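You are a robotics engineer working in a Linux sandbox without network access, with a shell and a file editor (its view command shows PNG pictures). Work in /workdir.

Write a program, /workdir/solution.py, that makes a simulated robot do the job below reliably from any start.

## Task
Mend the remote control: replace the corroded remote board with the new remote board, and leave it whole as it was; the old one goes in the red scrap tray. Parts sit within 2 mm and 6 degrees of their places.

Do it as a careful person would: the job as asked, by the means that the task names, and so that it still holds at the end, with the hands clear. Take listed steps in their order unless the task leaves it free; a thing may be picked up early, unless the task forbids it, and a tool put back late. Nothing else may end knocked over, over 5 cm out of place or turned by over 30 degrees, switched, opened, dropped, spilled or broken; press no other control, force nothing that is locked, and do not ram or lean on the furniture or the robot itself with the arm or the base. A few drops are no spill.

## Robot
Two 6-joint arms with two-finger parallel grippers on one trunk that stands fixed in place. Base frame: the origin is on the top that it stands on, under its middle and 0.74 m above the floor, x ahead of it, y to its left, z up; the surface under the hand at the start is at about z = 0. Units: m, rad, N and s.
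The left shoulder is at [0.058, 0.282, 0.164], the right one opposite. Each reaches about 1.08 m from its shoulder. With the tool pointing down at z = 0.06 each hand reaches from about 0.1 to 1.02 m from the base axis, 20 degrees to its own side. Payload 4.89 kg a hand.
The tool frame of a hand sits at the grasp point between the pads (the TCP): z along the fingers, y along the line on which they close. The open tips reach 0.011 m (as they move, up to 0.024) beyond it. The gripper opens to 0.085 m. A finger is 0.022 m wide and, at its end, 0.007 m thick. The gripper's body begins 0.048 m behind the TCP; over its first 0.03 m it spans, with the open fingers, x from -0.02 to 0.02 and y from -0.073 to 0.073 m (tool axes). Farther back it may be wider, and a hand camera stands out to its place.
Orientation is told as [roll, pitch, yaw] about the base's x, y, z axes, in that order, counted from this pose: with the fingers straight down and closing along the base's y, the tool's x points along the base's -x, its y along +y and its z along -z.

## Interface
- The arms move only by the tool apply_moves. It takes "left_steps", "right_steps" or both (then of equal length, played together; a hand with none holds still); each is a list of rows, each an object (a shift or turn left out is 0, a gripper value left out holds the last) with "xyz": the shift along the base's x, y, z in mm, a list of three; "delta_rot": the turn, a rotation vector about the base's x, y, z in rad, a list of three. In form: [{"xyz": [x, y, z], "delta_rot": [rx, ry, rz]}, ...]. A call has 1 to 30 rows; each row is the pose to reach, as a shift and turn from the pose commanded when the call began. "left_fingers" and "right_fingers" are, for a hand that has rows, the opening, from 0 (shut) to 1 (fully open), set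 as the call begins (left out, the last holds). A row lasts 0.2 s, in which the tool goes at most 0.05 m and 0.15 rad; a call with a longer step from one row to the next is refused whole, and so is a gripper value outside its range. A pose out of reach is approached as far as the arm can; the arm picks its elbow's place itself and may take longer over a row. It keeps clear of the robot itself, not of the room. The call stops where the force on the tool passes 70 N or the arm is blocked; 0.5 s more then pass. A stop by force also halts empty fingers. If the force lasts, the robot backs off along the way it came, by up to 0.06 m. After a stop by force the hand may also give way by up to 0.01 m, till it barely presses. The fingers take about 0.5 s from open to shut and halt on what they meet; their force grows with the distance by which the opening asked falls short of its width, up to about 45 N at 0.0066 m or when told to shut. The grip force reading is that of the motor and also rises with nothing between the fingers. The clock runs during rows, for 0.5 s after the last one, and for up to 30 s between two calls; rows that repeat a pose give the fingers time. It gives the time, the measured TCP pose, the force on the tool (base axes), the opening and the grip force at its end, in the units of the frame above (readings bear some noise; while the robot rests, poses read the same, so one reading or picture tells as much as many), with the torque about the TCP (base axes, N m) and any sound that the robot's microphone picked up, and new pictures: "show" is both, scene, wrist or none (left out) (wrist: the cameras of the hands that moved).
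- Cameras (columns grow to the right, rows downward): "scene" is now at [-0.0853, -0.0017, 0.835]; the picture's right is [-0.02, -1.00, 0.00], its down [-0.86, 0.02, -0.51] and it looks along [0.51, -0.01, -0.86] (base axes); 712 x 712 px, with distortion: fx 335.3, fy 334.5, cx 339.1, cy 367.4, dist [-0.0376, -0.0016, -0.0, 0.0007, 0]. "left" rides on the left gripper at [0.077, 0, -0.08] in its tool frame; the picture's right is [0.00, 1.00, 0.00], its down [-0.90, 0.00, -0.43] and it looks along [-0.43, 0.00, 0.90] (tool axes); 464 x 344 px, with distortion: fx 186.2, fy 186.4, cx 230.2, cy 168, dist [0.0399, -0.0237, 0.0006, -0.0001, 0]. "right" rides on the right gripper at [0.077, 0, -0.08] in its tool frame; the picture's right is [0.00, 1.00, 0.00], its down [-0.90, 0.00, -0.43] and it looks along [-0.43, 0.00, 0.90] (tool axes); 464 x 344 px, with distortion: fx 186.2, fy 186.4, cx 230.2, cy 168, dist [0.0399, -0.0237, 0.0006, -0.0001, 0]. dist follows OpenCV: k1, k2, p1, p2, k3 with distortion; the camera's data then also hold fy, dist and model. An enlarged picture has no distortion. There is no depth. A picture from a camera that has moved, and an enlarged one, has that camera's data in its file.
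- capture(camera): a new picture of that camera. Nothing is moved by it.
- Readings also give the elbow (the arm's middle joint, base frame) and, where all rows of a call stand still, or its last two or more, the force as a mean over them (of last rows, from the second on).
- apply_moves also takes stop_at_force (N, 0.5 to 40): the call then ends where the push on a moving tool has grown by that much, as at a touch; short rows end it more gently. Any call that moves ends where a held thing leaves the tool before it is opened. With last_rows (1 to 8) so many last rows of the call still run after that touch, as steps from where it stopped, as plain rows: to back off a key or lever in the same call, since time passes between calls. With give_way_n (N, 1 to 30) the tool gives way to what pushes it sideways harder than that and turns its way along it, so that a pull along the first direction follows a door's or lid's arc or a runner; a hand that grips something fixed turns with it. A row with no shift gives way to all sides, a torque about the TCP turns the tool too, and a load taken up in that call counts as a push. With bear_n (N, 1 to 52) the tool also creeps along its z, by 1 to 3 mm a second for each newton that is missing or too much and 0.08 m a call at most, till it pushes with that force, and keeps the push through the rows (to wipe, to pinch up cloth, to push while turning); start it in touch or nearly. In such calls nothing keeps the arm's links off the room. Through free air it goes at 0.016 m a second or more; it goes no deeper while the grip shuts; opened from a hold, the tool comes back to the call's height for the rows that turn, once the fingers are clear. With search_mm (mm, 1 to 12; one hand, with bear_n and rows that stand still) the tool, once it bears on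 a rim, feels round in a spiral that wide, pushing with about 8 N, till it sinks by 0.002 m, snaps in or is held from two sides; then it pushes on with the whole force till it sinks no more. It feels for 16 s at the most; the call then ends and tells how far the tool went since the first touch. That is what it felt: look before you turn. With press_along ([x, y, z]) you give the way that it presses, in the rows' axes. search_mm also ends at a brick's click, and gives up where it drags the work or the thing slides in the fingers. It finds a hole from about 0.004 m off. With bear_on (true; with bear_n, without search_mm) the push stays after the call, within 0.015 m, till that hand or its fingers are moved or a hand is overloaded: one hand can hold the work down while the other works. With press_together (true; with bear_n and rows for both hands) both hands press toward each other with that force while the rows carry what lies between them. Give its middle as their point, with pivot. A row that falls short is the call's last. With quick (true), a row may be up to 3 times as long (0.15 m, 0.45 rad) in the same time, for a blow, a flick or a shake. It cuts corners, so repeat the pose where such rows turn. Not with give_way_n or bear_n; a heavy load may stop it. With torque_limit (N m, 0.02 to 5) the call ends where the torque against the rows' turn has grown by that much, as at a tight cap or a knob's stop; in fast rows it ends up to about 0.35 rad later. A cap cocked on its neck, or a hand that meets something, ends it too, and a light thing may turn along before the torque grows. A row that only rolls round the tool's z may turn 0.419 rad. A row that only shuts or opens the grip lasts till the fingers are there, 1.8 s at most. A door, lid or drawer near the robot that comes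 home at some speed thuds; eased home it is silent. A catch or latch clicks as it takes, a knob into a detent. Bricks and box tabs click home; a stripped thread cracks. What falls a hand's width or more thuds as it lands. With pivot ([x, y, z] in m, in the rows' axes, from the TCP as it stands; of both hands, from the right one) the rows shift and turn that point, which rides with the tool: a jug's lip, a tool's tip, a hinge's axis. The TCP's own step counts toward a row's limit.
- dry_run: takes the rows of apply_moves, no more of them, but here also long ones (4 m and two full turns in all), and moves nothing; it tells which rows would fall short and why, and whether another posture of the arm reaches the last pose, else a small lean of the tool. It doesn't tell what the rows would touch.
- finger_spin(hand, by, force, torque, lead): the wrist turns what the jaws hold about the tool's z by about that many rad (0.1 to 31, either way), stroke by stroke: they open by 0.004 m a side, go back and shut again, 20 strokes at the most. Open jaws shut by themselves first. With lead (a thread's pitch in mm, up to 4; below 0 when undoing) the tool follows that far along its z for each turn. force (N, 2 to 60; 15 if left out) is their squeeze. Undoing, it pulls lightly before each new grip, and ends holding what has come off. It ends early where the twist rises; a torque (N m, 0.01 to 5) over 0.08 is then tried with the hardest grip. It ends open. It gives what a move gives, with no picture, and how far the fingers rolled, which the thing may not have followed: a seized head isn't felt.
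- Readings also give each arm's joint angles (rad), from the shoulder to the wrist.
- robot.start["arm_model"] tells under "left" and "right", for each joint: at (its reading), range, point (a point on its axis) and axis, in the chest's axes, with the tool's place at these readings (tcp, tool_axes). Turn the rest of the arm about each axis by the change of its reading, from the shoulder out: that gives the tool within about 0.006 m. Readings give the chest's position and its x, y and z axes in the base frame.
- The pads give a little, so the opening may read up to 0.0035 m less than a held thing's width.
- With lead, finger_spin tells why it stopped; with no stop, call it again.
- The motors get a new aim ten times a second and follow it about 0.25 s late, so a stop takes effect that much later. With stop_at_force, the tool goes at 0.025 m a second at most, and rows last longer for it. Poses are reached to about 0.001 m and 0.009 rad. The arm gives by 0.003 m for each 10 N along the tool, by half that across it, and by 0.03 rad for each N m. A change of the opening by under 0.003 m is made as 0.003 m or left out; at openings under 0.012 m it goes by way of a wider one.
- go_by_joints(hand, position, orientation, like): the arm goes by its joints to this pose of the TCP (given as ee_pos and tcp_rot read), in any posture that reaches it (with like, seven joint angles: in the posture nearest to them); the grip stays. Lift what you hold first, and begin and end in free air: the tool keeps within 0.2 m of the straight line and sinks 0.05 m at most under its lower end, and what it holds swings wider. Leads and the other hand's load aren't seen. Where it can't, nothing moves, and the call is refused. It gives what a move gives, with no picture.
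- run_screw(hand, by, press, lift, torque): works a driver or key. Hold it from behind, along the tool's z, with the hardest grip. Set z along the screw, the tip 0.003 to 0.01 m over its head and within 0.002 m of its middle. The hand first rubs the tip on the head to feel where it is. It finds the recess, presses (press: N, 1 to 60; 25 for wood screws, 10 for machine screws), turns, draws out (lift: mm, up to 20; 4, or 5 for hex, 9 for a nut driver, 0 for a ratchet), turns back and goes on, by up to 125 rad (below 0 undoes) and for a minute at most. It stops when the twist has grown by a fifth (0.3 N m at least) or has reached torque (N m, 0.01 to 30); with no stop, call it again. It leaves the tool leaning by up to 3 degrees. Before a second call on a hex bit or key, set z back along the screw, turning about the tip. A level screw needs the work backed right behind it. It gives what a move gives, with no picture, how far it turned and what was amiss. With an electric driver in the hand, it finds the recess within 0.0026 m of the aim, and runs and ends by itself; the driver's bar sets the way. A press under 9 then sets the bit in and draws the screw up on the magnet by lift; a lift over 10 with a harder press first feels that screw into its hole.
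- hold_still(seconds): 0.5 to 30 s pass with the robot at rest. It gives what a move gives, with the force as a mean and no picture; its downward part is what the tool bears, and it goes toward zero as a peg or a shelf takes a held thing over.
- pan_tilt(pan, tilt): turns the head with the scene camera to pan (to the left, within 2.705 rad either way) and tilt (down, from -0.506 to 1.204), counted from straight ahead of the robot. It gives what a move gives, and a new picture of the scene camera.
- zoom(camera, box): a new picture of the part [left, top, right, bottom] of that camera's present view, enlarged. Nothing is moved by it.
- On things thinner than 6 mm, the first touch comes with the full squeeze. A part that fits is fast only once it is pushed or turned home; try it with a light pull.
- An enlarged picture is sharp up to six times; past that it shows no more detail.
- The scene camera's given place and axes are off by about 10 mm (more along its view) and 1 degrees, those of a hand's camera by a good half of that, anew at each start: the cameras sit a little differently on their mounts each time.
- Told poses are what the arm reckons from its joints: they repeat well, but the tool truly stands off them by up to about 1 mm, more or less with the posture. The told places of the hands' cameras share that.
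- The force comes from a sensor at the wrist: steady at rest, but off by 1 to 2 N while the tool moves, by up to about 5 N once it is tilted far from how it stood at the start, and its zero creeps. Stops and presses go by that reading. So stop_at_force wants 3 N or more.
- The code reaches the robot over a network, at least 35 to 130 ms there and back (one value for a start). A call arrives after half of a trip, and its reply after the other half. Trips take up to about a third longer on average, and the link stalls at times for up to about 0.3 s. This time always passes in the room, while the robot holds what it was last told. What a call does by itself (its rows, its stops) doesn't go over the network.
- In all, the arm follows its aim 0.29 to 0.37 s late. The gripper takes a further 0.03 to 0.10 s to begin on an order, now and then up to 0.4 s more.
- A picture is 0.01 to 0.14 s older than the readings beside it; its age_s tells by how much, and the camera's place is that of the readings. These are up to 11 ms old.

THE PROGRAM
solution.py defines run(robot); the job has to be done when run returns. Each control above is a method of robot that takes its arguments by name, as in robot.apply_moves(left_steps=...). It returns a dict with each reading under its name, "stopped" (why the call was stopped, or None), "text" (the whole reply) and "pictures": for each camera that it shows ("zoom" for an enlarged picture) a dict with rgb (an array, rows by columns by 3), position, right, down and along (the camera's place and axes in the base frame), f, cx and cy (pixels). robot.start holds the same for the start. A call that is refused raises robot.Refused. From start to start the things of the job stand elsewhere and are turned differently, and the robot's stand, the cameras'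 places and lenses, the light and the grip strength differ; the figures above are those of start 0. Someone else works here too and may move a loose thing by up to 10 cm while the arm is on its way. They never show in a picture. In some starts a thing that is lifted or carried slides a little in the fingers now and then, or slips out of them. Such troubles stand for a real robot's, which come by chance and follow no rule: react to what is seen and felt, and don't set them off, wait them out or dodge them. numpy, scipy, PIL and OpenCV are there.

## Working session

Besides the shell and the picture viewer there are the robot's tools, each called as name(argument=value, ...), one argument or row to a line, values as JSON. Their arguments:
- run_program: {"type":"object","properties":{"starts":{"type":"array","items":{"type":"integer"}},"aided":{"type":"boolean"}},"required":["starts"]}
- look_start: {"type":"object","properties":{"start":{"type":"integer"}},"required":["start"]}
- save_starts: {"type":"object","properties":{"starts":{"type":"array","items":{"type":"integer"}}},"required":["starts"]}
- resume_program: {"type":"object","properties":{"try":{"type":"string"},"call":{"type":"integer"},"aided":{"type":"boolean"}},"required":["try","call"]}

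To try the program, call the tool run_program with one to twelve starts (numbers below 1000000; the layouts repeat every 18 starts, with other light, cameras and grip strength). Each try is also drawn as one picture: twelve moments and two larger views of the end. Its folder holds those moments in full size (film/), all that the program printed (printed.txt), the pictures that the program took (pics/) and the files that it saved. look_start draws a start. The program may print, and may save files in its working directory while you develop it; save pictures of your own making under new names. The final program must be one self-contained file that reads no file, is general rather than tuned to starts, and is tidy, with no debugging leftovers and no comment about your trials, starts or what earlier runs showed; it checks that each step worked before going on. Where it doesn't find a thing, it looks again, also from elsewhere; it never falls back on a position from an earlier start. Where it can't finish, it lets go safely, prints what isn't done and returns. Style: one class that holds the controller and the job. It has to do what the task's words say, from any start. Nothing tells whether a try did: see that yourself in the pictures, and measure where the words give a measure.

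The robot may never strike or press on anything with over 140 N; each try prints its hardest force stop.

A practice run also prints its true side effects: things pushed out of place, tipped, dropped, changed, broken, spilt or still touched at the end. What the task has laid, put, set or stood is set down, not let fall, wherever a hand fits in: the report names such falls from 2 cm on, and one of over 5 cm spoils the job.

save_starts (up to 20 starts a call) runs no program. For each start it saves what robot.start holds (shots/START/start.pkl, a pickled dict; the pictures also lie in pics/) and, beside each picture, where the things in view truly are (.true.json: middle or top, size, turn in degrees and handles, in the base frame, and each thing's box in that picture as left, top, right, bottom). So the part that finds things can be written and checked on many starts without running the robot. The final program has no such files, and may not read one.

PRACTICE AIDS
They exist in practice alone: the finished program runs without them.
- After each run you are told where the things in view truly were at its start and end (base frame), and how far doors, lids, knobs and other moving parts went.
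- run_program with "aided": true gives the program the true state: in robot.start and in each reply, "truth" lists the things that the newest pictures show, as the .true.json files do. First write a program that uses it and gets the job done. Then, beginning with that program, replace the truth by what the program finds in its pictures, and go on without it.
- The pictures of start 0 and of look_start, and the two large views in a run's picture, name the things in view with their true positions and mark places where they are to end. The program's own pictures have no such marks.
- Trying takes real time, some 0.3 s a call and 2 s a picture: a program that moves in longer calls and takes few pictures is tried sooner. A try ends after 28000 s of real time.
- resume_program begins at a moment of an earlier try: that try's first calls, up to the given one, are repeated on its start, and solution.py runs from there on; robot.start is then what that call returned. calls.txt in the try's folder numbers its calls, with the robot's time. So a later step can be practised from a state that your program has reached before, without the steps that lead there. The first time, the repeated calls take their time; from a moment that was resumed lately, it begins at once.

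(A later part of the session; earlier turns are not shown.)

```bash
cd /workdir; sed -n 800,1200p dev/main.py
```

```text
    def find_fallen(self, name, found, view):
        """More fits of a loose part, which may have come to lean on something."""
        if name not in GRIP:
            return []
        return self.find_leaning(self.shapes[name], found, view, (0.012, 0.012), [-0.04, 0, 0.04])

    def find_leaning(self, shape, found, view, span, turns):
        """Where no fit so far is good, more fits that begin from the best one, tipped this way and that."""
        guess, quality = max(found, key=lambda hit: hit[1])
        if quality > 0.8:
            return []
        tips = [(roll, 0) for roll in (0.2, -0.2, 0.5, -0.5)] + [(0, pitch) for pitch in (0.1, -0.1, 0.25, -0.25)]
        return [(place, quality - 0.04) for tip in tips for place, quality in self.find(
            shape, guess @ self.pose(turn=(*tip, 0)), view, span, turns, LEANING, count=2)]

    def refine(self, name, view, freedom):
        """Measure a thing afresh that should not have moved; fails if it has."""
        known = self.places[name]
        found = self.find(self.shapes[name], known, view, (0.018, 0.004), [0], freedom)
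        return bool(found) and norm((found[0][0] - known)[:3, 3]) < 3 * MM and self.accept(name, found, 0.45)

    def accept(self, name, found, needed):
        """Take the best fit as the thing's place, if it is good enough and is not the other board."""
        twin = self.places.get({"old board": "new board", "new board": "old board"}.get(name))
        found = [hit for hit in found if twin is None or norm((hit[0] - twin)[:2, 3]) > 0.3 * SIZE[name][1]
                 or hit[1] > 0.75]
        place, quality = max(found, key=lambda hit: hit[1], default=(None, 0))
        if quality < needed:
            return False
        self.places[name] = place if name in ("remote", "body", "keypad") else self.facing(place, self.heading())
        return True

    # ------------------------------------------------------------------ fitting edges to pictures

    @staticmethod
    def view_of(picture, mount=np.eye(4)):
        told = np.eye(4)
        axes = np.column_stack([picture["right"], picture["down"], picture["along"]])
        told[:3, :3], told[:3, 3] = Rotation.from_matrix(axes).as_matrix(), picture["position"]
        return SimpleNamespace(
            told=told, pose=told @ mount, boxes=[], dist=picture.get("dist", np.zeros(5)),
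            focal=np.array([picture["f"], picture.get("fy", picture["f"])]),
            centre=np.array([picture["cx"], picture["cy"]]),
            image=cv2.GaussianBlur(picture["rgb"].astype(np.float32), (0, 0), 0.7))

    @staticmethod
    def project(view, points, camera=None):
        camera = view.pose if camera is None else camera
        local = (points - camera[:3, 3]) @ camera[:3, :3]
        x, y = (local[..., i] / np.maximum(local[..., 2], MM) for i in (0, 1))
        k1, k2, p1, p2, k3 = view.dist
        r2 = np.minimum(x * x + y * y, 3.0)
        gain = 1 + r2 * (k1 + r2 * (k2 + r2 * k3))
        bent = np.stack([x * gain + 2 * p1 * x * y + p2 * (r2 + 2 * x * x),
                         y * gain + 2 * p2 * x * y + p1 * (r2 + 2 * y * y)], -1)
        return bent * view.focal + view.centre

    @staticmethod
    def sample(image, pixels):
        return cv2.remap(image, pixels.astype(np.float32), None, cv2.INTER_LINEAR,
                         borderMode=cv2.BORDER_REPLICATE)

    def visible(self, view, points, pixels):
        """Which points lie in the picture and behind neither the gripper nor its load."""
        seen = ((pixels > 3) & (pixels < np.array(view.image.shape[1::-1]) - 4)).all(-1)
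        for frame, low, high in view.boxes:
            eye = self.apply(inv(frame), view.pose[:3, 3])
            ray = self.apply(inv(frame), points) - eye + 1e-9
            a, b = (low - eye) / ray, (high - eye) / ray
            enter, leave = np.minimum(a, b).max(-1), np.maximum(a, b).min(-1)
            seen &= (enter > leave) | (enter > 1) | (leave < 0)
        return seen

    def silhouette(self, shape, place, view):
        """Of the levels of each edge sample, the one that lies outermost as the camera sees it."""
        eye = self.apply(inv(place), view.pose[:3, 3])
        outward = np.cross(np.cross((0, 0, 1), shape.normals), shape.points[:, 0] - eye)
        outward *= np.sign((outward * shape.normals).sum(1))[:, None]
        level = np.einsum("nkj,nj->nk", shape.points, outward).argmax(1)
        return shape.points[np.arange(len(level)), level]

    def match(self, shape, place, view, reach):
        """For each edge sample, the likeliest edge in the picture within so many pixels across it."""
        points = self.silhouette(shape, place, view)
        pixels, along, out = (self.project(view, self.apply(place, points + 1e-4 * step))
                              for step in (0, np.cross((0, 0, 1), shape.normals), shape.normals))
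        along = (along - pixels) / (norm(along - pixels, axis=1, keepdims=True) + 1e-12)
        across = along[:, ::-1] * (1, -1)
        across *= np.sign((across * (out - pixels)).sum(1))[:, None]
        steps = np.arange(-reach - 1.5, reach + 1.6, 0.5)
        line = pixels[:, None] + across[:, None] * steps[:, None]
        colours = np.mean([self.sample(view.image, line + k * along[:, None]) for k in (-1, 0, 1)], 0)
        profile = np.einsum("nsj,nj->ns", colours, shape.cues)
        slope = profile[:, 4:] - profile[:, :-4]
        before, here, after, steps = slope[:, :-2], slope[:, 1:-1], slope[:, 2:], steps[3:-3]
        contrast = here / (colours[:, 3:-3].max(2) + 12)
        merit = np.minimum(contrast, 0.6) * np.exp(-0.5 * (steps / (0.8 * reach)) ** 2)
        merit *= (here >= before) & (here > after) & (contrast > 0.07)
        best = np.arange(len(points)), merit.argmax(1)
        offset = steps[best[1]] + 0.25 * ((before - after) / np.minimum(before - 2 * here + after, -1e-6))[best]
        seen = self.visible(view, self.apply(place, points), pixels)
        hit = seen & (merit[best] > 0)
        close = np.abs(offset) < np.clip(((out - pixels) * across).sum(1) * 11, 1.5, 2.4)
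        return SimpleNamespace(
            points=points[hit], across=across[hit], pixels=(pixels + across * offset[:, None])[hit],
            weights=np.minimum(contrast[best] / 0.25, 1)[hit], seen=seen, close=hit & close)

    def misfit(self, found, place, view, camera=None):
        pixels = self.project(view, self.apply(place, found.points), camera)
        return ((pixels - found.pixels) * found.across).sum(1)

    def fit(self, shape, guess, view, freedom):
        """Pull a model on to the picture's edges. Gives its pose and the share of edges that agree."""
        place = guess
        for reach in (6, 4, 3, 2, 2, 2):
            found = self.match(shape, place, view, reach)
            for _ in range(3):
                error = self.misfit(found, place, view)
                slopes = np.array([(self.misfit(found, self.nudged(place, step), view) - error) / 1e-5
                                   for step in np.eye(6) * 1e-5])
                weighted = slopes * found.weights / (1 + (4 * error / reach) ** 2) ** 2
                strayed = self.vector(inv(guess) @ place)
                place = self.nudged(place, -np.linalg.solve(
                    weighted @ slopes.T + np.diag(freedom ** -2), weighted @ error + strayed / freedom ** 2))
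        found = self.match(shape, place, view, 2.5)
        shares = [found.close[group].sum() / max(found.seen[group].sum(), 0.25 * group.sum()) for group in shape.groups]
        return place, 0.5 * (min(shares) + np.mean(shares))

    def find(self, shape, around, view, span, turns, freedom, cell=MM, count=3):
        """Slide and turn a model in the plane of a pose, and fit it where it agrees best."""
        height = shape.points[:, 0, 2].mean()
        margin = int(norm(shape.points[..., :2], axis=-1).max() / cell * 1.25) + 2
        nx, ny = (int(half / cell) for half in span)
        x, y = np.meshgrid(*(np.arange(-n - margin, n + margin + 1) * cell for n in (nx, ny)))
        plane = self.apply(around, np.dstack([x, y, np.full_like(x, height)]))
        pixels = self.project(view, plane)
        flat = cv2.GaussianBlur(self.sample(view.image, pixels), (0, 0), 0.8)
        slopes = np.array(np.gradient(flat, axis=(1, 0))) / (flat.max(2, keepdims=True) + 12)
        slopes *= self.visible(view, plane, pixels)[..., None]
        fields = {}
        for cue in map(tuple, np.unique(shape.cues, axis=0)):
            slope = slopes @ np.float32(cue)
            fields[cue] = slope / np.sqrt((slope ** 2).sum(0) + 0.04 ** 2)
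        eye = self.apply(inv(around), view.pose[:3, 3])
        some = np.linspace(0, len(shape.cues) - 1, min(len(shape.cues), 130)).astype(int)
        best = np.full((2 * ny + 1, 2 * nx + 1), -np.inf, np.float32)
        best_turn = np.zeros_like(best)
        for turn in turns:
            turned = self.pose(turn=(0, 0, turn))
            rays = self.apply(turned, self.silhouette(shape, around @ turned, view)[some]) - eye
            cells = (eye + rays * (height - eye[2]) / rays[:, 2:])[:, :2] / cell + margin
            cells = np.clip(np.round(cells).astype(int), 0, 2 * margin)
            normals = np.float32(self.apply(turned, shape.normals[some]))
            score = np.zeros_like(best)
            for (i, j), normal, cue in zip(cells, normals, shape.cues[some]):
                window = fields[tuple(cue)][:, j:j + 2 * ny + 1, i:i + 2 * nx + 1]
                score += normal[0] * window[0] + normal[1] * window[1]
            best_turn[score > best] = turn
            best = np.maximum(best, score)
        peaks = np.argwhere(best >= cv2.dilate(best, np.ones((7, 7))))
        peaks = peaks[np.argsort(-best[tuple(peaks.T)])][:count]
        guesses = [around @ self.pose(((i - nx) * cell, (j - ny) * cell, 0), (0, 0, best_turn[j, i]))
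                   for j, i in peaks]
        return sorted((self.fit(shape, guess, view, freedom) for guess in guesses), key=lambda hit: -hit[1])

    # ------------------------------------------------------------------ models of the things (mm)

    @staticmethod
    def contour(cue, size, levels, counts, radius=0.0, centre=(0, 0), outer=True):
        """Edge samples round a rounded rectangle, at levels given as (height, inset).

        counts tells how many lie on each end, on each side and on each corner.
        """
        half = np.array(size) / 2 - radius
        samples = []
        for quarter in range(4):
            angle = quarter * np.pi / 2
            normal = np.array([np.cos(angle), np.sin(angle)])
            out, along = normal * half, normal[::-1] * (-1, 1) * half
            count = counts[quarter % 2]
            samples += [(out + along * ((2 * k + 1) / count - 1), normal) for k in range(count)]
            arc = [angle + (k + 0.5) / counts[2] * np.pi / 2 for k in range(counts[2])]
            samples += [(out + along, np.array([np.cos(a), np.sin(a)])) for a in arc]
        return [([(*(centre + point + normal * (radius - inset)), z) for z, inset in (levels * 4)[:4]],
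                 (*normal, 0), CUES[cue], outer) for point, normal in samples]

    def build_shapes(self):
        contour = self.contour
        grid = [(14.5 * i, 12.5 * j) for i in range(-3, 4) for j in (-1, 0, 1)]

        def pattern(cue, size, z):
            return [s for centre in grid for s in contour(cue, size, [(z, 0)], (2, 2, 0), 0, centre, False)]

        def pin_holes(z):
            return [s for x in (-57.5, 57.5)
                    for s in contour("hole", (3.6, 3.6), [(z, 0)], (0, 0, 2), 1.8, (x, 0))]

        def keys(low, top):
            colours = {"red": grid[2], "green": grid[-3], "yellow": grid[-2], "blue": grid[-1]}
            return [s for cue, centre in colours.items() for s in contour(
                cue, (6.7, 6.4), [(top - 2, 0), (low, 0), (top, 2)], (2, 2, 0), 1.5, centre, False)]

        def rim(z):
            return contour("pale", (142.8, 50), [(z + 11.9, 0), (z + 9, 0)], (12, 40, 3), 5.6)

        def board(name, pads):
            return contour(name, (130, 38), [(1.6, 0)], (12, 36, 0), 2) + pattern(pads, (8.15, 7.45), 1.7)

        shell = contour("black", (184.6, 50), [(13, 0), (1.2, 0), (0, 1.2)], (16, 55, 3), 6.3, (20, 0))
        cover = contour("black", (39.3, 50), [(22.5, 0), (25.6, 1.3), (27, 4.5), (1.2, 0)], (10, 8, 2), 6.3, (92.6, 0))
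        wall = contour("hole", (176.2, 36), [(13, 0)], (12, 0, 0), 0, (20, 0))
        shell = [s for s in shell + wall if s[0][0][0] < 60]
        cover = [s for s in cover if s[0][0][0] > 82]
        shapes = {
            "job board": contour("blue", (600, 240), [(0, 0)], (20, 45, 0), 12),
            "scrap tray": contour("red", (170, 85), [(17.5, 0), (0, 2)], (14, 28, 3), 8),
            "rest": contour("black", (100, 20), [(7, 0), (8, 1), (1, 0)], (8, 24, 0), 1.5),
            "body": shell + cover,
            "remote": rim(13) + cover + keys(24.9, 30),
            "face plate": rim(0) + pattern("hole", (8.7, 8), 11.9),
            "keypad": contour("pale", (130, 38.1), [(2, 0), (0, 0)], (12, 36, 0), 1.5) + pin_holes(2) + keys(2, 10),
            "old board": board("old board", "pad on brown"),
            "new board": board("new board", "pad on green")}
        for name, samples in shapes.items():
            points, normals, cues, outer = map(np.array, zip(*samples))
            ends = np.abs(normals[:, 0]) > 0.3
            groups = [group for group in (outer & ends, outer & ~ends, ~outer) if group.any()]
            shapes[name] = SimpleNamespace(points=points * MM, normals=normals, cues=cues, groups=groups)
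        return shapes

    # ------------------------------------------------------------------ geometry

    @staticmethod
    def kind(name):
        return "rest" if name.startswith("rest") else name

    @staticmethod
    def pose(shift=(0, 0, 0), turn=(0, 0, 0)):
        matrix = np.eye(4)
        matrix[:3, :3], matrix[:3, 3] = Rotation.from_rotvec(turn).as_matrix(), shift
        return matrix

    @staticmethod
    def vector(place):
        return np.r_[place[:3, 3], Rotation.from_matrix(place[:3, :3]).as_rotvec()]

    @staticmethod
    def way(start, goal):
        """The shift and the turn from one pose to another, in the base's axes."""
        return (goal - start)[:3, 3], Rotation.from_matrix(goal[:3, :3] @ start[:3, :3].T).as_rotvec()

    @staticmethod
    def apply(place, points):
        return np.asarray(points) @ place[:3, :3].T + place[:3, 3]

    def nudged(self, place, step):
        return place @ self.pose(step[:3], step[3:])

    def raised(self, place, height):
        return self.pose((0, 0, height)) @ place

    @staticmethod
    def yaw(place):
        return np.arctan2(place[1, 0], place[0, 0])

    def level(self, place):
        return self.pose(place[:3, 3], (0, 0, self.yaw(place)))

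    def on_floor(self, place):
        return self.raised(self.level(place), self.floor - place[2, 3])

    def facing(self, place, other):
        """A symmetric thing's pose, turned half round if it then points more nearly like another."""
        return place if place[:3, 0] @ other[:3, 0] >= 0 else place @ self.pose(turn=(0, 0, np.pi))

    @staticmethod
    def corners(name):
        return np.array([SIZE[name] * (x, y, 0) for x in (-0.5, 0.5) for y in (-0.5, 0.5)])

    @staticmethod
    def grid(length, width):
        return np.array([(x * length, y * width, 0) for x in np.linspace(-0.5, 0.5, 15)
                         for y in np.linspace(-0.5, 0.5, 7)])

    def footprint(self, name):
        return self.apply(self.places[name], self.grid(*SIZE[name][:2]))

    def relief(self, points, without):
        """The height of what is known to lie under each point, one thing left out."""
        top = self.floor - JOB_BOARD_THICKNESS * (self.distance_to("job board", points) > 4 * MM)
        for name in set(self.places) - {without, "job board"}:
            place, outside = self.places[name], self.distance_to(name, points)
            local = self.apply(inv(place), points)
            local[:, 2] = KEYS_HEIGHT if name == "keypad" else SIZE[self.kind(name)][2]
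            if name == "scrap tray":
                local[outside < -6 * MM, 2] = TRAY_FLOOR
            if name == "body":
                local[local[:, 0] < SIZE["face plate"][0] / 2, 2] = SEAT["face plate"]
            top = np.where(outside < 0, np.maximum(top, self.apply(place, local)[:, 2]), top)
        return top

    def distance_to(self, name, points):
        """How far points lie outside a thing's outline, seen from above; below 0 inside it."""
        middle = (BODY_MIDDLE if name in ("remote", "body") else 0, 0)
        local = self.apply(inv(self.level(self.places[name])), points)[:, :2] - middle
        return (np.abs(local) - SIZE[self.kind(name)][:2] / 2).max(1)


def run(robot):
    RemoteMender(robot).mend()
```

```bash
cd /workdir; cat dev/dbg.py; cat dev/droptest.py; cat dev/mkdrop.sh; cat dev/pl.py; cat dev/lg.sh; ls runs | tail -30
```

```text
# ======================= debug wrapper =======================
np.set_printoptions(suppress=True, linewidth=200)
import builtins
LOG = open("log.txt", "w", buffering=1)


def print(*a):
    builtins.print(*a, file=LOG)
    if str(a[0]).startswith(("Trying", "Stopped", "The remote is", "The hands")):
        builtins.print(str(a[0])[:110])


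TN = {"remote": "remote body", "body": "remote body", "face plate": "face plate", "keypad": "rubber keypad",
      "old board": "corroded remote board", "new board": "new remote board", "scrap tray": "scrap tray", "job board": "job board"}


class Spy:
    def __init__(self, robot):
        self._r = robot
        self.start = robot.start
        self.Refused = robot.Refused
        self.n = 0
        self.truth = {t["name"]: t for t in robot.start.get("truth", [])}
        self.tt = {k: 0 for k in self.truth}

    def __getattr__(self, name):
        f = getattr(self._r, name)

        def call(**kw):
            rep = f(**kw)
            self.n += 1
            for t in rep.get("truth", None) or []:
                self.truth[t["name"]] = t
                self.tt[t["name"]] = self.n
            if kw.get("show"):
                self.last_shown, self.shown_n = rep, self.n
            extra = [l for l in rep["text"].split("\n") if l.startswith("heard") or l.startswith("stopped")]
            if name == "apply_moves":
                h = "left" if "left_steps" in kw else "right"
                opts = {k: (round(float(v), 3) if isinstance(v, float) else v) for k, v in kw.items() if "steps" not in k}
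                print(f"  #{self.n} {rep['time_s']:.0f}s {h[0]} n{len(kw[h + '_steps'])} {rep[h + '_ee_pos']} {rep[h + '_tcp_rot']} F{rep[h + '_force']} w{rep[h + '_gripper_width']} g{rep[h + '_grip_force']} {opts or ''} {[e[:70] for e in extra] or ''}")
            else:
                print(f"  #{self.n} {name} {extra or ''}")
            return rep
        return call


class Dbg(RemoteMender):
    def err(self, name, place):
        t = self.robot.truth.get(TN.get(name, ""))
        v = self.vector(place)
        txt = f"{name} at {np.round(v[:3] * 1000, 1)} yaw {np.degrees(np.arctan2(place[1, 0], place[0, 0])):.1f} tilt {np.degrees(np.arccos(min(1, place[2, 2]))):.1f}"
        if t and "centre" in t:
            c = self.apply(place, (BODY_MIDDLE if name in ("remote", "body") else 0, 0, 0))
            e = (c[:2] - t["centre"][:2]) * 1000
            dy = (np.degrees(np.arctan2(place[1, 0], place[0, 0])) - t["yaw"] + 45) % 90 - 45
            txt += f" | ERR xy {np.round(e, 1)} z {(c[2] - t['foot_top_z'][0]) * 1000:.1f} yaw {dy:.1f} (tilt {t['tilt']}, age {self.robot.n - self.robot.tt[t['name']]})"
        return txt

    def accept(self, name, found, needed):
        ok = super().accept(name, found, needed)
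        if not needed:
            return ok
        qs = [round(float(q), 2) for _, q in found][:4]
        print(" ACCEPT" if ok else " REJECT", qs, self.err(name, self.places[name] if ok else max(found, key=lambda h: h[1])[0]) if found else name)
        return ok

    def measure_hold(self, view):
        name = self.held
        ok = super().measure_hold(view)
        print(" HOLD" if ok else " NOHOLD", np.round(self.vector(self.in_hand @ FINGERS_DOWN) * 1000, 1), self.err(name, self.held_pose()))
        return ok

    def look(self, *a, **k):
        import pickle, copy
        state = copy.deepcopy({k: getattr(self, k) for k in ("places", "held", "in_hand", "mount", "floor", "hand", "aims", "calibrated")})
        try:
            return super().look(*a, **k)
        finally:
            rep = self.robot.last_shown
            pickle.dump((state, rep, dict(self.robot.truth)), open(f"look{self.robot.shown_n:03d}.pkl", "wb"))

    def persist(self, what, step):
        print("=====", what)
        super().persist(what, step)
        if what.startswith("calib"):
            print(" MOUNT", np.round(self.vector(self.mount) * 1000, 1), "floor", round(self.floor * 1000, 2))
            for n, p in self.places.items():
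                print("   ", self.err(n, p))


def run(robot):
    Dbg(Spy(robot)).mend()

def run(robot):
    m = Dbg(Spy(robot))
    seed = int(robot.start["pictures"]["scene"]["rgb"].sum()) % 100000
    rng = np.random.default_rng(seed + SEED)
    name = PART[seed % len(PART)]
    try:
        m.persist("find", m.survey)
        m.persist("calibrate", m.calibrate)
        m.persist("map", m.map_surroundings)
        m.persist("plate", lambda: m.set_aside("face plate"))
        if name != "face plate":
            m.persist("OUT", m.take_keypad_out)
        m.persist("take", lambda: m.take(name))
        for k in range(5):
            what = rng.choice(["body", "body", "rest 0", "rest 1", "rest 2", "scrap tray"])
            half = SIZE[m.kind(what)][1] / 2
            place = m.on_floor(m.places[what])
            toward = np.sign(m.apply(inv(place), m.places["job board"][:3, 3])[1])
            place = place @ m.pose((rng.uniform(-.04, .04), toward * (half + rng.uniform(-.002, .03)), CARRY_HEIGHT), (0, 0, rng.normal() * 0.25))
            try:
                m.carry(m.facing(place, m.held_pose()))
                m.set_fingers(m.hand, m.grip.width + 0.006)
                m.check_grip()
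            except InterruptedError:
                pass
            n0 = m.robot.n
            builtins.print(f"drop {name} by {what} #{n0}", end=" ")
            m.persist("take", lambda: m.take(name))
            builtins.print("ok", m.robot.n - n0)
    except RuntimeError as e:
        print("Stopped " + str(e))
#!/bin/bash
cd /workdir; (cat dev/main.py dev/dbg.py; echo "SEED=$1; PART=$2"; cat dev/droptest.py) | sed 's/builtins.print(str(a\[0\])\[:110\])/builtins.print("[" + " ".join(str(a[0]).split(":")[-1].split()[-4:]) + "]", end=" ")/' > solution.py
s=open('/workdir/dev/main.py').read()
def rep(a,b,n=1):
    global s
    assert s.count(a)==n,(a,s.count(a))
    s=s.replace(a,b)
def between(a,b,new):
    global s
    assert s.count(a)==1,(a,s.count(a))
    i=s.index(a); j=s.index(b,i); s=s[:i]+new+s[j:]
def done():
    open('/workdir/dev/main.py','w').write(s)
    open('/workdir/solution.py','w').write(s+open('/workdir/dev/dbg.py').read())
    compile(s,'main','exec')
#!/bin/bash
# condensed log: lg.sh RUN START [width]
d=/workdir/runs/$(printf %03d $1)_start$2; f=$d/log.txt; [ -f $f ] || f=$d/printed.txt
awk '/^  #/{n=$1; if ($0 ~ /heard|stopped/ && $0 !~ /stop_at_force.: 4/) print substr($0,1,230); next}{print n, $0}' $f | sed -e 's/ at \[[^]]*\] yaw [-0-9.]*//' -e 's/, age [0-9]*//' -e 's/  */ /g' -e 's/stopped in row//' -e 's/ (left hand): the force on the tool changed.*//' | cut -c1-${3:-170}
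048_start31
048_start34
048_start37
048_start43
049_start12
049_start20
049_start22
049_start26
049_start27
049_start29
049_start31
049_start32
049_start33
049_start35
049_start36
049_start39
050_start27
050_start28
050_start29
050_start30
050_start32
050_start33
050_start35
050_start37
051_start28
051_start29
051_start30
051_start33
051_start35
051_start37
```

```bash
cd /workdir; cat dev/main.py dev/dbg.py > solution.py; for s in 28 33; do echo "--- $s"; cat runs/051_start$s/printed.txt | head -20 | cut -c1-600; done; dev/lg.sh 51 28 | tail -60
```

```text
--- 28
drop old board by body #156 [be pushed clear first.] [be pushed clear first.] [be pushed clear first.] [be pushed clear first.] [be pushed clear first.] [be pushed clear first.] [be pushed clear first.] [be pushed clear first.] [be pushed clear first.] [be pushed clear first.] [be pushed clear first.] [be pushed clear first.] [be pushed clear first.] [be pushed clear first.] [Stopped could not take] 
--- 33
drop old board by body #159 [be pushed clear first.] [be pushed clear first.] ok 41
drop old board by rest 0 #204 [be pushed clear first.] [be pushed clear first.] [be pushed clear first.] [be pushed clear first.] [be pushed clear first.] [be pushed clear first.] [be pushed clear first.] [be pushed clear first.] [be pushed clear first.] [be pushed clear first.] [be pushed clear first.] [be pushed clear first.] [be pushed clear first.] [be pushed clear first.] [Stopped could not take] 
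#68 HOLD [ 0. 0.8 24.8 0.6 -9.7 2.8] face plate tilt 0.5 | ERR xy [0.5 1.6] z -0.7 yaw -0.1 (tilt 0)
#69 HOLD [ 0. -0. 24.8 0.6 -9.2 2.9] face plate tilt 0.5 | ERR xy [-0.4 1.6] z -0.7 yaw -0.1 (tilt 0)
#73 HOLD [ 0.3 -0. 24.7 -3.2 -5.6 2.3] face plate tilt 0.4 | ERR xy [-0.2 1.3] z 0.9 yaw 0.5 (tilt 1)
#80 ACCEPT [1.0, 0.29, 0.29] face plate tilt 0.6 | ERR xy [-0.2 0.5] z -0.1 yaw 0.5 (tilt 0)
#80 ===== OUT
#84 ACCEPT [0.99, 0.24, 0.19] keypad tilt 0.5 | ERR xy [0.3 0.2] z 0.1 yaw 0.1 (tilt 0)
#89 ACCEPT [0.97, 0.23, 0.16] keypad tilt 0.3 | ERR xy [0.6 0.4] z 0.2 yaw 0.1 (tilt 0)
#95 HOLD [ 7.3 0. 29.1 -2.4 -22.9 1.7] keypad tilt 1.2 | ERR xy [-0.2 0.7] z -0.2 yaw -0.1 (tilt 0)
#97 HOLD [ 5.8 -0.3 29.4 -3.8 -21.1 -1. ] keypad tilt 0.6 | ERR xy [ 1.2 -0.7] z 0.2 yaw -0.0 (tilt 1)
#104 ACCEPT [0.87, 0.21, 0.19] keypad tilt 0.2 | ERR xy [ 0.2 -0.6] z -0.1 yaw -0.1 (tilt 0)
#111 ACCEPT [0.84, 0.2, 0.15] keypad tilt 0.1 | ERR xy [ 0.4 -0.8] z 0.1 yaw -0.1 (tilt 0)
#121 HOLD [21.5 -0.2 23.8 4. -3.2 3.1] keypad tilt 0.1 | ERR xy [ 1.1 -0.1] z 0.6 yaw -0.3 (tilt 0)
#127 HOLD [22.9 -0.1 23.9 4.6 -7.3 2.6] keypad tilt 0.1 | ERR xy [0.3 0.9] z 0.8 yaw 0.4 (tilt 0)
#138 ACCEPT [0.96, 0.17, 0.17] keypad tilt 0.1 | ERR xy [-0.2 0.4] z 0.5 yaw -0.5 (tilt 0)
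#138 ===== take
#142 ACCEPT [0.87, 0.28, 0.27] old board tilt 0.8 | ERR xy [-0. 0.9] z -0.7 yaw -0.1 (tilt 0)
#148 ACCEPT [0.88, 0.28, 0.27] old board tilt 0.6 | ERR xy [-0.2 1.2] z -0.1 yaw -0.1 (tilt 0)
#152 HOLD [ -0.1 -0.2 19.4 0.5 -11.5 -3.9] old board tilt 0.7 | ERR xy [-0.4 1. ] z -0.8 yaw 0.2 (tilt 0)
#156 ===== take
#160 ACCEPT [0.84, 0.25, 0.25] old board tilt 0.3 | ERR xy [0.2 0.5] z -2.0 yaw 0.4 (tilt 0)
#168 Trying again to take: the old board had to be pushed clear first.
#171 REJECT [0.15, 0.12, 0.12, 0.15] old board tilt 8.6 | ERR xy [ 1.8 -27.3] z -0.5 yaw -2.7 (tilt 0)
#171 ACCEPT [0.86, 0.44, 0.31, 0.26] old board tilt 0.7 | ERR xy [0. 1.1] z -1.2 yaw 0.2 (tilt 0)
#174 ACCEPT [0.77, 0.25, 0.24, 0.77] old board tilt 0.5 | ERR xy [0. 0.5] z -2.4 yaw 0.2 (tilt 0)
#181 Trying again to take: the old board had to be pushed clear first.
#184 ACCEPT [0.83, 0.31, 0.28] old board tilt 0.5 | ERR xy [-0. 0.9] z -1.3 yaw 0.4 (tilt 0)
#192 Trying again to take: the old board had to be pushed clear first.
#195 REJECT [0.11, 0.09, 0.08, 0.11] old board tilt 0.3 | ERR xy [ 13.1 -56. ] z 25.5 yaw -10.2 (tilt 0)
#195 ACCEPT [0.86, 0.44, 0.31, 0.26] old board tilt 0.6 | ERR xy [-0. 1.] z -1.5 yaw 0.1 (tilt 0)
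#198 ACCEPT [0.76, 0.25, 0.24, 0.76] old board tilt 0.8 | ERR xy [0.3 0.2] z -2.1 yaw 0.3 (tilt 0)
#205 Trying again to take: the old board had to be pushed clear first.
#208 ACCEPT [0.83, 0.31, 0.28] old board tilt 0.4 | ERR xy [-0.1 0.2] z -1.3 yaw 0.4 (tilt 0)
#216 Trying again to take: the old board had to be pushed clear first.
#219 REJECT [0.14, 0.09, 0.09, 0.14] old board tilt 0.6 | ERR xy [ 6.1 -78.5] z 7.7 yaw -12.7 (tilt 0)
#219 ACCEPT [0.85, 0.44, 0.31, 0.26] old board tilt 0.6 | ERR xy [-0.1 0.9] z -1.2 yaw 0.2 (tilt 0)
#222 ACCEPT [0.78, 0.26, 0.24, 0.78] old board tilt 0.4 | ERR xy [0.2 0.3] z -2.1 yaw 0.3 (tilt 0)
#233 Trying again to take: the old board had to be pushed clear first.
#236 ACCEPT [0.83, 0.31, 0.28] old board tilt 0.4 | ERR xy [-0. 0.5] z -1.4 yaw 0.4 (tilt 0)
#244 Trying again to take: the old board had to be pushed clear first.
#247 REJECT [0.14, 0.11, 0.08, 0.14] old board tilt 0.2 | ERR xy [ 12.9 -56.3] z 25.4 yaw -10.4 (tilt 0)
#247 ACCEPT [0.82, 0.44, 0.31, 0.26] old board tilt 0.6 | ERR xy [0.1 0.7] z -1.1 yaw 0.2 (tilt 0)
#250 ACCEPT [0.76, 0.25, 0.24, 0.76] old board tilt 0.4 | ERR xy [0.2 0.5] z -2.0 yaw 0.3 (tilt 0)
#257 Trying again to take: the old board had to be pushed clear first.
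#260 REJECT [0.11, 0.08, 0.07, 0.11] old board tilt 0.4 | ERR xy [ 5.6 -78.3] z 5.3 yaw -12.5 (tilt 0)
#260 ACCEPT [0.83, 0.43, 0.31, 0.26] old board tilt 0.6 | ERR xy [0.3 1.5] z -1.0 yaw 0.2 (tilt 0)
#263 ACCEPT [0.77, 0.26, 0.24, 0.77] old board tilt 0.3 | ERR xy [0.5 1.3] z -1.6 yaw 0.3 (tilt 0)
#270 Trying again to take: the old board had to be pushed clear first.
#273 REJECT [0.12, 0.12, 0.06, 0.12] old board tilt 28.0 | ERR xy [ 6.2 -55.2] z 21.3 yaw -5.4 (tilt 0)
#273 ACCEPT [0.83, 0.44, 0.33, 0.31] old board tilt 0.6 | ERR xy [0.3 1. ] z -1.0 yaw 0.1 (tilt 0)
#276 ACCEPT [0.76, 0.25, 0.24, 0.76] old board tilt 0.4 | ERR xy [0.3 0.5] z -2.1 yaw 0.2 (tilt 0)
#283 Trying again to take: the old board had to be pushed clear first.
#286 ACCEPT [0.83, 0.31, 0.31] old board tilt 0.6 | ERR xy [0.3 0.4] z -1.7 yaw 0.3 (tilt 0)
#294 Trying again to take: the old board had to be pushed clear first.
#297 ACCEPT [0.31, 0.29, 0.26, 0.31] old board tilt 0.8 | ERR xy [-0.4 0.7] z -1.5 yaw 0.4 (tilt 0)
#308 Trying again to take: the old board had to be pushed clear first.
#311 ACCEPT [0.78, 0.26, 0.24, 0.78] old board tilt 0.5 | ERR xy [0.3 0.3] z -1.3 yaw -0.3 (tilt 0)
#319 Trying again to take: the old board had to be pushed clear first.
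#322 ACCEPT [0.82, 0.22, 0.18] old board tilt 0.4 | ERR xy [-0.1 0.9] z -1.6 yaw -0.2 (tilt 0)
#330 Trying again to take: the old board had to be pushed clear first.
#330 Stopped could not take
```

run_program(
  starts=[45,48,54,56,58,44,46,47,49,50,51,52],
  aided=true,
)

```text
start 45: the program ran to its end; ended at 494 s after 293 calls; force stops 0; side effects: none; picture: runs/052_start45/film.png
truly, at the start (base frame, m): remote body middle [0.305, 0.049, 0.02], turned -116.0 degrees; new remote board middle [0.423, -0.212, 0.016], turned -90.0 degrees; rubber keypad middle [0.314, 0.067, 0.032], turned -116.0 degrees; face plate middle [0.314, 0.067, 0.026], turned -116.0 degrees; red scrap tray top [0.356, 0.208, 0.011], turned 90.0 degrees; remote control leaflet middle [0.619, 0.058, 0.133], turned -89.0 degrees; blue t-shirt middle [0.503, 0.652, 0.046], its own corners (two of the hem, then the upper outer ends) [[0.461, 0.553, 0.002], [0.479, 0.585, 0.001], [0.543, 0.555, 0.03], [0.529, 0.555, 0.004]], the middle of its top edge [0.525, 0.71, 0.079], 13% lying open; job board middle [0.347, -0.002, 0.008], turned -90.0 degrees; scrap tray middle [0.356, 0.208, 0.016], turned -90.0 degrees
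truly, at the end (base frame, m): remote body middle [0.305, 0.05, 0.02], turned -116.0 degrees; new remote board middle [0.314, 0.068, 0.026], turned -116.0 degrees; rubber keypad middle [0.314, 0.068, 0.032], turned -116.0 degrees; face plate middle [0.314, 0.068, 0.026], turned -116.0 degrees; corroded remote board middle [0.356, 0.208, 0.012], turned 0.0 degrees; red scrap tray top [0.356, 0.208, 0.011], turned 90.0 degrees; blue t-shirt middle [0.503, 0.652, 0.046], its own corners (two of the hem, then the upper outer ends) [[0.461, 0.553, 0.002], [0.479, 0.585, 0.001], [0.543, 0.555, 0.03], [0.529, 0.555, 0.004]], the middle of its top edge [0.525, 0.71, 0.079], 13% lying open; scrap tray middle [0.356, 0.208, 0.016], turned -90.0 degrees
The remote is mended, and the old board is in the scrap tray.

start 48: the program ran to its end; ended at 495 s after 307 calls; force stops 0; side effects: none; picture: runs/052_start48/film.png
truly, at the start (base frame, m): remote body middle [0.335, -0.053, 0.02], turned -66.0 degrees; new remote board middle [0.442, -0.197, 0.016], turned -85.0 degrees; rubber keypad middle [0.326, -0.035, 0.032], turned -66.0 degrees; face plate middle [0.326, -0.035, 0.026], turned -66.0 degrees; red scrap tray top [0.344, 0.216, 0.011], turned 95.0 degrees; remote control leaflet middle [0.62, 0.07, 0.133], turned -91.0 degrees; scrap tray middle [0.344, 0.216, 0.016], turned -85.0 degrees; job board middle [0.35, 0.006, 0.008], turned -85.0 degrees
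truly, at the end (base frame, m): remote body middle [0.334, -0.052, 0.02], turned -66.0 degrees; new remote board middle [0.325, -0.034, 0.026], turned -66.0 degrees; rubber keypad middle [0.326, -0.033, 0.032], turned -66.0 degrees; face plate middle [0.326, -0.034, 0.026], turned -66.0 degrees; corroded remote board middle [0.344, 0.216, 0.012], turned 4.0 degrees; red scrap tray top [0.344, 0.216, 0.011], turned 95.0 degrees; blue t-shirt middle [0.504, 0.651, 0.046], its own corners (two of the hem, then the upper outer ends) [[0.461, 0.553, 0.002], [0.48, 0.585, 0.001], [0.544, 0.555, 0.03], [0.529, 0.555, 0.004]], the middle of its top edge [0.525, 0.71, 0.079], 13% lying open; scrap tray middle [0.344, 0.216, 0.016], turned -85.0 degrees; remote control leaflet middle [0.62, 0.07, 0.133], turned -91.0 degrees
The remote is mended, and the old board is in the scrap tray.

start 54: the program ran to its end; ended at 494 s after 305 calls; force stops 0; side effects: none; picture: runs/052_start54/film.png
truly, at the start (base frame, m): remote body middle [0.224, 0.053, 0.02], turned -93.0 degrees; new remote board middle [0.362, -0.109, 0.016], turned -91.0 degrees; rubber keypad middle [0.225, 0.073, 0.032], turned -93.0 degrees; face plate middle [0.225, 0.073, 0.026], turned -93.0 degrees; red scrap tray top [0.335, 0.116, 0.011], turned -8.0 degrees; remote control leaflet middle [0.573, 0.038, 0.133], turned -91.0 degrees; scrap tray middle [0.335, 0.116, 0.016], turned 172.0 degrees; job board middle [0.291, 0.102, 0.008], turned -91.0 degrees
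truly, at the end (base frame, m): remote body middle [0.223, 0.053, 0.02], turned -93.0 degrees; new remote board middle [0.224, 0.072, 0.026], turned -93.0 degrees; rubber keypad middle [0.224, 0.073, 0.032], turned -93.0 degrees; face plate middle [0.224, 0.073, 0.026], turned -93.0 degrees; corroded remote board middle [0.335, 0.116, 0.012], turned -98.0 degrees; red scrap tray top [0.335, 0.116, 0.011], turned -8.0 degrees; blue t-shirt middle [0.454, 0.701, 0.046], its own corners (two of the hem, then the upper outer ends) [[0.411, 0.603, 0.002], [0.43, 0.635, 0.001], [0.494, 0.605, 0.03], [0.479, 0.605, 0.004]], the middle of its top edge [0.475, 0.76, 0.079], 13% lying open
The remote is mended, and the old board is in the scrap tray.

start 56: the program ran to its end; ended at 543 s after 344 calls; force stops 0; side effects: none; picture: runs/052_start56/film.png
truly, at the start (base frame, m): remote body middle [0.237, 0.111, 0.02], turned -45.0 degrees; new remote board middle [0.338, -0.135, 0.016], turned -87.0 degrees; rubber keypad middle [0.223, 0.126, 0.032], turned -45.0 degrees; face plate middle [0.223, 0.126, 0.026], turned -45.0 degrees; red scrap tray top [0.252, 0.281, 0.011], turned 93.0 degrees; remote control leaflet middle [0.516, 0.052, 0.133], turned -88.0 degrees; blue t-shirt middle [0.404, 0.701, 0.046], its own corners (two of the hem, then the upper outer ends) [[0.361, 0.603, 0.002], [0.38, 0.635, 0.001], [0.444, 0.605, 0.03], [0.429, 0.605, 0.004]], the middle of its top edge [0.425, 0.76, 0.079], 13% lying open; job board middle [0.253, 0.071, 0.008], turned -87.0 degrees; scrap tray middle [0.252, 0.281, 0.016], turned -87.0 degrees
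truly, at the end (base frame, m): remote body middle [0.236, 0.112, 0.02], turned -45.0 degrees; new remote board middle [0.221, 0.126, 0.026], turned -45.0 degrees; rubber keypad middle [0.222, 0.126, 0.032], turned -45.0 degrees; face plate middle [0.222, 0.126, 0.026], turned -45.0 degrees; corroded remote board middle [0.253, 0.281, 0.012], turned 3.0 degrees; red scrap tray top [0.252, 0.281, 0.011], turned 93.0 degrees; blue t-shirt middle [0.404, 0.701, 0.046], its own corners (two of the hem, then the upper outer ends) [[0.361, 0.603, 0.002], [0.38, 0.635, 0.001], [0.444, 0.605, 0.03], [0.429, 0.605, 0.004]], the middle of its top edge [0.425, 0.76, 0.079], 13% lying open; scrap tray middle [0.252, 0.281, 0.016], turned -87.0 degrees; remote control leaflet middle [0.516, 0.052, 0.133], turned -88.0 degrees
Trying again to put the old board in the scrap tray: the hand cannot reach there.
Trying again to put the old board in the scrap tray: the hand cannot reach there.
Trying again to put the old board in the scrap tray: the hand cannot reach there.
Trying again to put the old board in the scrap tray: the hand cannot reach there.
The remote is mended, and the old board is in the scrap tray.

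start 58: the program ran to its end; ended at 529 s after 318 calls; force stops 0; side effects: none; picture: runs/052_start58/film.png
truly, at the start (base frame, m): remote body middle [0.238, 0.082, 0.02], turned -91.0 degrees; new remote board middle [0.378, -0.075, 0.016], turned -87.0 degrees; rubber keypad middle [0.238, 0.102, 0.032], turned -91.0 degrees; face plate middle [0.238, 0.102, 0.026], turned -91.0 degrees; red scrap tray top [0.291, 0.341, 0.011], turned 93.0 degrees; remote control leaflet middle [0.573, 0.079, 0.133], turned -91.0 degrees; job board middle [0.292, 0.13, 0.008], turned -87.0 degrees; scrap tray middle [0.291, 0.341, 0.016], turned -87.0 degrees; blue t-shirt middle [0.454, 0.751, 0.046], its own corners (two of the hem, then the upper outer ends) [[0.411, 0.653, 0.002], [0.43, 0.685, 0.001], [0.494, 0.655, 0.03], [0.479, 0.655, 0.004]], the middle of its top edge [0.475, 0.81, 0.079], 13% lying open
truly, at the end (base frame, m): remote body middle [0.239, 0.082, 0.02], turned -91.0 degrees; new remote board middle [0.238, 0.102, 0.026], turned -91.0 degrees; rubber keypad middle [0.239, 0.102, 0.032], turned -91.0 degrees; face plate middle [0.239, 0.102, 0.026], turned -91.0 degrees; corroded remote board middle [0.291, 0.341, 0.012], turned 3.0 degrees; red scrap tray top [0.291, 0.341, 0.011], turned 93.0 degrees; scrap tray middle [0.291, 0.341, 0.016], turned -87.0 degrees; remote control leaflet middle [0.573, 0.079, 0.133], turned -91.0 degrees; blue t-shirt middle [0.454, 0.751, 0.046], its own corners (two of the hem, then the upper outer ends) [[0.411, 0.653, 0.002], [0.43, 0.685, 0.001], [0.494, 0.655, 0.03], [0.479, 0.655, 0.004]], the middle of its top edge [0.475, 0.81, 0.079], 13% lying open
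The remote is mended, and the old board is in the scrap tray.

start 44: the program ran to its end; ended at 501 s after 293 calls; force stops 0; side effects: none; picture: runs/052_start44/film.png
truly, at the start (base frame, m): remote body middle [0.259, -0.012, 0.02], turned -90.0 degrees; new remote board middle [0.396, -0.209, 0.016], turned -94.0 degrees; rubber keypad middle [0.259, 0.008, 0.032], turned -90.0 degrees; face plate middle [0.259, 0.008, 0.026], turned -90.0 degrees; red scrap tray top [0.36, 0.214, 0.011], turned 86.0 degrees; remote control leaflet middle [0.625, -0.076, 0.133], turned -90.0 degrees; scrap tray middle [0.36, 0.214, 0.016], turned -94.0 degrees; job board middle [0.336, 0.006, 0.008], turned -94.0 degrees
truly, at the end (base frame, m): remote body middle [0.259, -0.011, 0.02], turned -89.0 degrees; new remote board middle [0.258, 0.008, 0.026], turned -89.0 degrees; rubber keypad middle [0.258, 0.009, 0.032], turned -89.0 degrees; face plate middle [0.258, 0.009, 0.026], turned -89.0 degrees; corroded remote board middle [0.36, 0.214, 0.012], turned -4.0 degrees; red scrap tray top [0.36, 0.214, 0.011], turned 86.0 degrees; blue t-shirt middle [0.504, 0.651, 0.046], its own corners (two of the hem, then the upper outer ends) [[0.461, 0.553, 0.002], [0.48, 0.585, 0.001], [0.544, 0.555, 0.03], [0.529, 0.555, 0.004]], the middle of its top edge [0.525, 0.71, 0.079], 13% lying open; scrap tray middle [0.36, 0.214, 0.016], turned -94.0 degrees
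The remote is mended, and the old board is in the scrap tray.

start 46: the program ran to its end; ended at 512 s after 311 calls; force stops 0; side effects: none; picture: runs/052_start46/film.png
truly, at the start (base frame, m): remote body middle [0.328, 0.01, 0.02], turned -87.0 degrees; new remote board middle [0.427, -0.192, 0.016], turned -91.0 degrees; rubber keypad middle [0.327, 0.03, 0.032], turned -87.0 degrees; face plate middle [0.327, 0.03, 0.026], turned -87.0 degrees; red scrap tray top [0.367, 0.228, 0.011], turned 89.0 degrees; remote control leaflet middle [0.616, -0.061, 0.133], turned -90.0 degrees; scrap tray middle [0.367, 0.228, 0.016], turned -91.0 degrees; job board middle [0.354, 0.019, 0.008], turned -91.0 degrees
truly, at the end (base frame, m): remote body middle [0.328, 0.01, 0.02], turned -87.0 degrees; new remote board middle [0.326, 0.03, 0.026], turned -87.0 degrees; rubber keypad middle [0.327, 0.03, 0.032], turned -87.0 degrees; face plate middle [0.327, 0.03, 0.026], turned -87.0 degrees; corroded remote board middle [0.367, 0.227, 0.012], turned -1.0 degrees; red scrap tray top [0.367, 0.228, 0.011], turned 89.0 degrees; blue t-shirt middle [0.504, 0.651, 0.046], its own corners (two of the hem, then the upper outer ends) [[0.461, 0.553, 0.002], [0.48, 0.585, 0.001], [0.544, 0.555, 0.03], [0.529, 0.555, 0.004]], the middle of its top edge [0.525, 0.71, 0.079], 13% lying open; scrap tray middle [0.367, 0.228, 0.016], turned -91.0 degrees
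The remote is mended, and the old board is in the scrap tray.

start 47: the program ran to its end; ended at 502 s after 296 calls; force stops 0; side effects: none; picture: runs/052_start47/film.png
truly, at the start (base frame, m): remote body middle [0.296, -0.051, 0.02], turned -83.0 degrees; new remote board middle [0.422, -0.211, 0.016], turned -90.0 degrees; rubber keypad middle [0.294, -0.031, 0.032], turned -83.0 degrees; face plate middle [0.294, -0.031, 0.026], turned -83.0 degrees; red scrap tray top [0.356, 0.208, 0.011], turned 90.0 degrees; remote control leaflet middle [0.61, -0.07, 0.133], turned -88.0 degrees; scrap tray middle [0.356, 0.208, 0.016], turned -90.0 degrees; job board middle [0.347, -0.002, 0.008], turned -90.0 degrees
truly, at the end (base frame, m): remote body middle [0.297, -0.051, 0.02], turned -83.0 degrees; new remote board middle [0.294, -0.032, 0.026], turned -83.0 degrees; rubber keypad middle [0.294, -0.032, 0.032], turned -83.0 degrees; face plate middle [0.294, -0.031, 0.026], turned -83.0 degrees; corroded remote board middle [0.356, 0.208, 0.012], turned 0.0 degrees; red scrap tray top [0.356, 0.208, 0.011], turned 90.0 degrees; blue t-shirt middle [0.503, 0.652, 0.046], its own corners (two of the hem, then the upper outer ends) [[0.461, 0.553, 0.002], [0.479, 0.585, 0.001], [0.543, 0.555, 0.03], [0.529, 0.555, 0.004]], the middle of its top edge [0.525, 0.71, 0.079], 13% lying open; scrap tray middle [0.356, 0.208, 0.016], turned -90.0 degrees
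The remote is mended, and the old board is in the scrap tray.

start 49: the program ran to its end; ended at 510 s after 307 calls; force stops 0; side effects: none; picture: runs/052_start49/film.png
truly, at the start (base frame, m): remote body middle [0.264, 0.095, 0.02], turned -46.0 degrees; new remote board middle [0.317, -0.149, 0.016], turned -92.0 degrees; rubber keypad middle [0.25, 0.109, 0.032], turned -46.0 degrees; face plate middle [0.25, 0.109, 0.026], turned -46.0 degrees; red scrap tray top [0.265, 0.273, 0.011], turned 88.0 degrees; remote control leaflet middle [0.506, 0.125, 0.133], turned -91.0 degrees; blue t-shirt middle [0.404, 0.701, 0.046], its own corners (two of the hem, then the upper outer ends) [[0.361, 0.603, 0.002], [0.38, 0.635, 0.001], [0.444, 0.605, 0.03], [0.429, 0.605, 0.004]], the middle of its top edge [0.425, 0.76, 0.079], 13% lying open
truly, at the end (base frame, m): remote body middle [0.264, 0.094, 0.02], turned -45.0 degrees; new remote board middle [0.249, 0.108, 0.026], turned -46.0 degrees; rubber keypad middle [0.25, 0.108, 0.032], turned -46.0 degrees; face plate middle [0.25, 0.108, 0.026], turned -46.0 degrees; corroded remote board middle [0.265, 0.273, 0.012], turned -2.0 degrees; red scrap tray top [0.265, 0.273, 0.011], turned 88.0 degrees; remote control leaflet middle [0.506, 0.125, 0.133], turned -91.0 degrees; blue t-shirt middle [0.404, 0.701, 0.046], its own corners (two of the hem, then the upper outer ends) [[0.361, 0.603, 0.002], [0.38, 0.635, 0.001], [0.444, 0.605, 0.03], [0.429, 0.605, 0.004]], the middle of its top edge [0.425, 0.76, 0.079], 13% lying open; scrap tray middle [0.265, 0.273, 0.016], turned -92.0 degrees
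Trying again to fit the keypad: the keypad slipped out of the fingers.
The remote is mended, and the old board is in the scrap tray.

start 50: the program ran to its end; ended at 484 s after 298 calls; force stops 0; side effects: none; picture: runs/052_start50/film.png
truly, at the start (base frame, m): remote body middle [0.299, -0.008, 0.02], turned -88.0 degrees; new remote board middle [0.444, -0.156, 0.016], turned -86.0 degrees; rubber keypad middle [0.298, 0.012, 0.032], turned -88.0 degrees; face plate middle [0.298, 0.012, 0.026], turned -88.0 degrees; red scrap tray top [0.347, 0.258, 0.011], turned 94.0 degrees; remote control leaflet middle [0.617, 0.072, 0.133], turned -89.0 degrees; scrap tray middle [0.347, 0.258, 0.016], turned -86.0 degrees; blue t-shirt middle [0.504, 0.701, 0.046], its own corners (two of the hem, then the upper outer ends) [[0.461, 0.603, 0.002], [0.48, 0.635, 0.001], [0.544, 0.605, 0.03], [0.529, 0.605, 0.004]], the middle of its top edge [0.525, 0.76, 0.079], 13% lying open
truly, at the end (base frame, m): remote body middle [0.3, -0.007, 0.02], turned -88.0 degrees; new remote board middle [0.299, 0.013, 0.026], turned -88.0 degrees; rubber keypad middle [0.299, 0.012, 0.032], turned -89.0 degrees; face plate middle [0.299, 0.013, 0.026], turned -89.0 degrees; corroded remote board middle [0.348, 0.258, 0.012], turned 4.0 degrees; red scrap tray top [0.348, 0.258, 0.011], turned 94.0 degrees; scrap tray middle [0.348, 0.258, 0.016], turned -86.0 degrees; blue t-shirt middle [0.504, 0.701, 0.046], its own corners (two of the hem, then the upper outer ends) [[0.461, 0.603, 0.002], [0.48, 0.635, 0.001], [0.544, 0.605, 0.03], [0.529, 0.605, 0.004]], the middle of its top edge [0.525, 0.76, 0.079], 13% lying open; remote control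 leaflet middle [0.617, 0.072, 0.133], turned -89.0 degrees
The remote is mended, and the old board is in the scrap tray.

start 51: the program ran to its end; ended at 526 s after 292 calls; force stops 0; side effects: none; picture: runs/052_start51/film.png
truly, at the start (base frame, m): remote body middle [0.324, 0.004, 0.02], turned -123.0 degrees; new remote board middle [0.405, -0.195, 0.016], turned -95.0 degrees; rubber keypad middle [0.334, 0.02, 0.032], turned -123.0 degrees; face plate middle [0.334, 0.02, 0.026], turned -123.0 degrees; red scrap tray top [0.376, 0.229, 0.011], turned 85.0 degrees; remote control leaflet middle [0.617, 0.009, 0.133], turned -93.0 degrees; scrap tray middle [0.376, 0.229, 0.016], turned -95.0 degrees; job board middle [0.348, 0.02, 0.008], turned -95.0 degrees
truly, at the end (base frame, m): remote body middle [0.324, 0.004, 0.02], turned -123.0 degrees; new remote board middle [0.335, 0.02, 0.026], turned -123.0 degrees; rubber keypad middle [0.335, 0.02, 0.032], turned -123.0 degrees; face plate middle [0.335, 0.021, 0.026], turned -123.0 degrees; corroded remote board middle [0.376, 0.229, 0.012], turned -5.0 degrees; red scrap tray top [0.376, 0.229, 0.011], turned 85.0 degrees; blue t-shirt middle [0.504, 0.651, 0.046], its own corners (two of the hem, then the upper outer ends) [[0.461, 0.553, 0.002], [0.48, 0.585, 0.001], [0.544, 0.555, 0.03], [0.529, 0.555, 0.004]], the middle of its top edge [0.525, 0.71, 0.079], 13% lying open; scrap tray middle [0.376, 0.229, 0.016], turned -95.0 degrees
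The remote is mended, and the old board is in the scrap tray.

start 52: the program ran to its end; ended at 512 s after 286 calls; force stops 0; side effects: none; picture: runs/052_start52/film.png
truly, at the start (base frame, m): remote body middle [0.313, 0.115, 0.02], turned -62.0 degrees; new remote board middle [0.346, -0.143, 0.016], turned -92.0 degrees; rubber keypad middle [0.304, 0.133, 0.032], turned -62.0 degrees; face plate middle [0.304, 0.133, 0.026], turned -62.0 degrees; red scrap tray top [0.292, 0.278, 0.011], turned 88.0 degrees; remote control leaflet middle [0.556, -0.015, 0.133], turned -87.0 degrees; job board middle [0.277, 0.068, 0.008], turned -92.0 degrees; blue t-shirt middle [0.454, 0.701, 0.046], its own corners (two of the hem, then the upper outer ends) [[0.411, 0.603, 0.002], [0.43, 0.635, 0.001], [0.494, 0.605, 0.03], [0.479, 0.605, 0.004]], the middle of its top edge [0.475, 0.76, 0.079], 13% lying open; scrap tray middle [0.292, 0.278, 0.016], turned -92.0 degrees
truly, at the end (base frame, m): remote body middle [0.312, 0.114, 0.02], turned -62.0 degrees; new remote board middle [0.302, 0.132, 0.026], turned -62.0 degrees; rubber keypad middle [0.303, 0.132, 0.032], turned -62.0 degrees; face plate middle [0.302, 0.132, 0.026], turned -62.0 degrees; corroded remote board middle [0.293, 0.278, 0.012], turned -1.0 degrees; red scrap tray top [0.292, 0.278, 0.011], turned 88.0 degrees; blue t-shirt middle [0.454, 0.701, 0.046], its own corners (two of the hem, then the upper outer ends) [[0.411, 0.603, 0.002], [0.43, 0.635, 0.001], [0.494, 0.605, 0.03], [0.479, 0.605, 0.004]], the middle of its top edge [0.475, 0.76, 0.079], 13% lying open; scrap tray middle [0.292, 0.278, 0.016], turned -92.0 degrees
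The remote is mended, and the old board is in the scrap tray.
```

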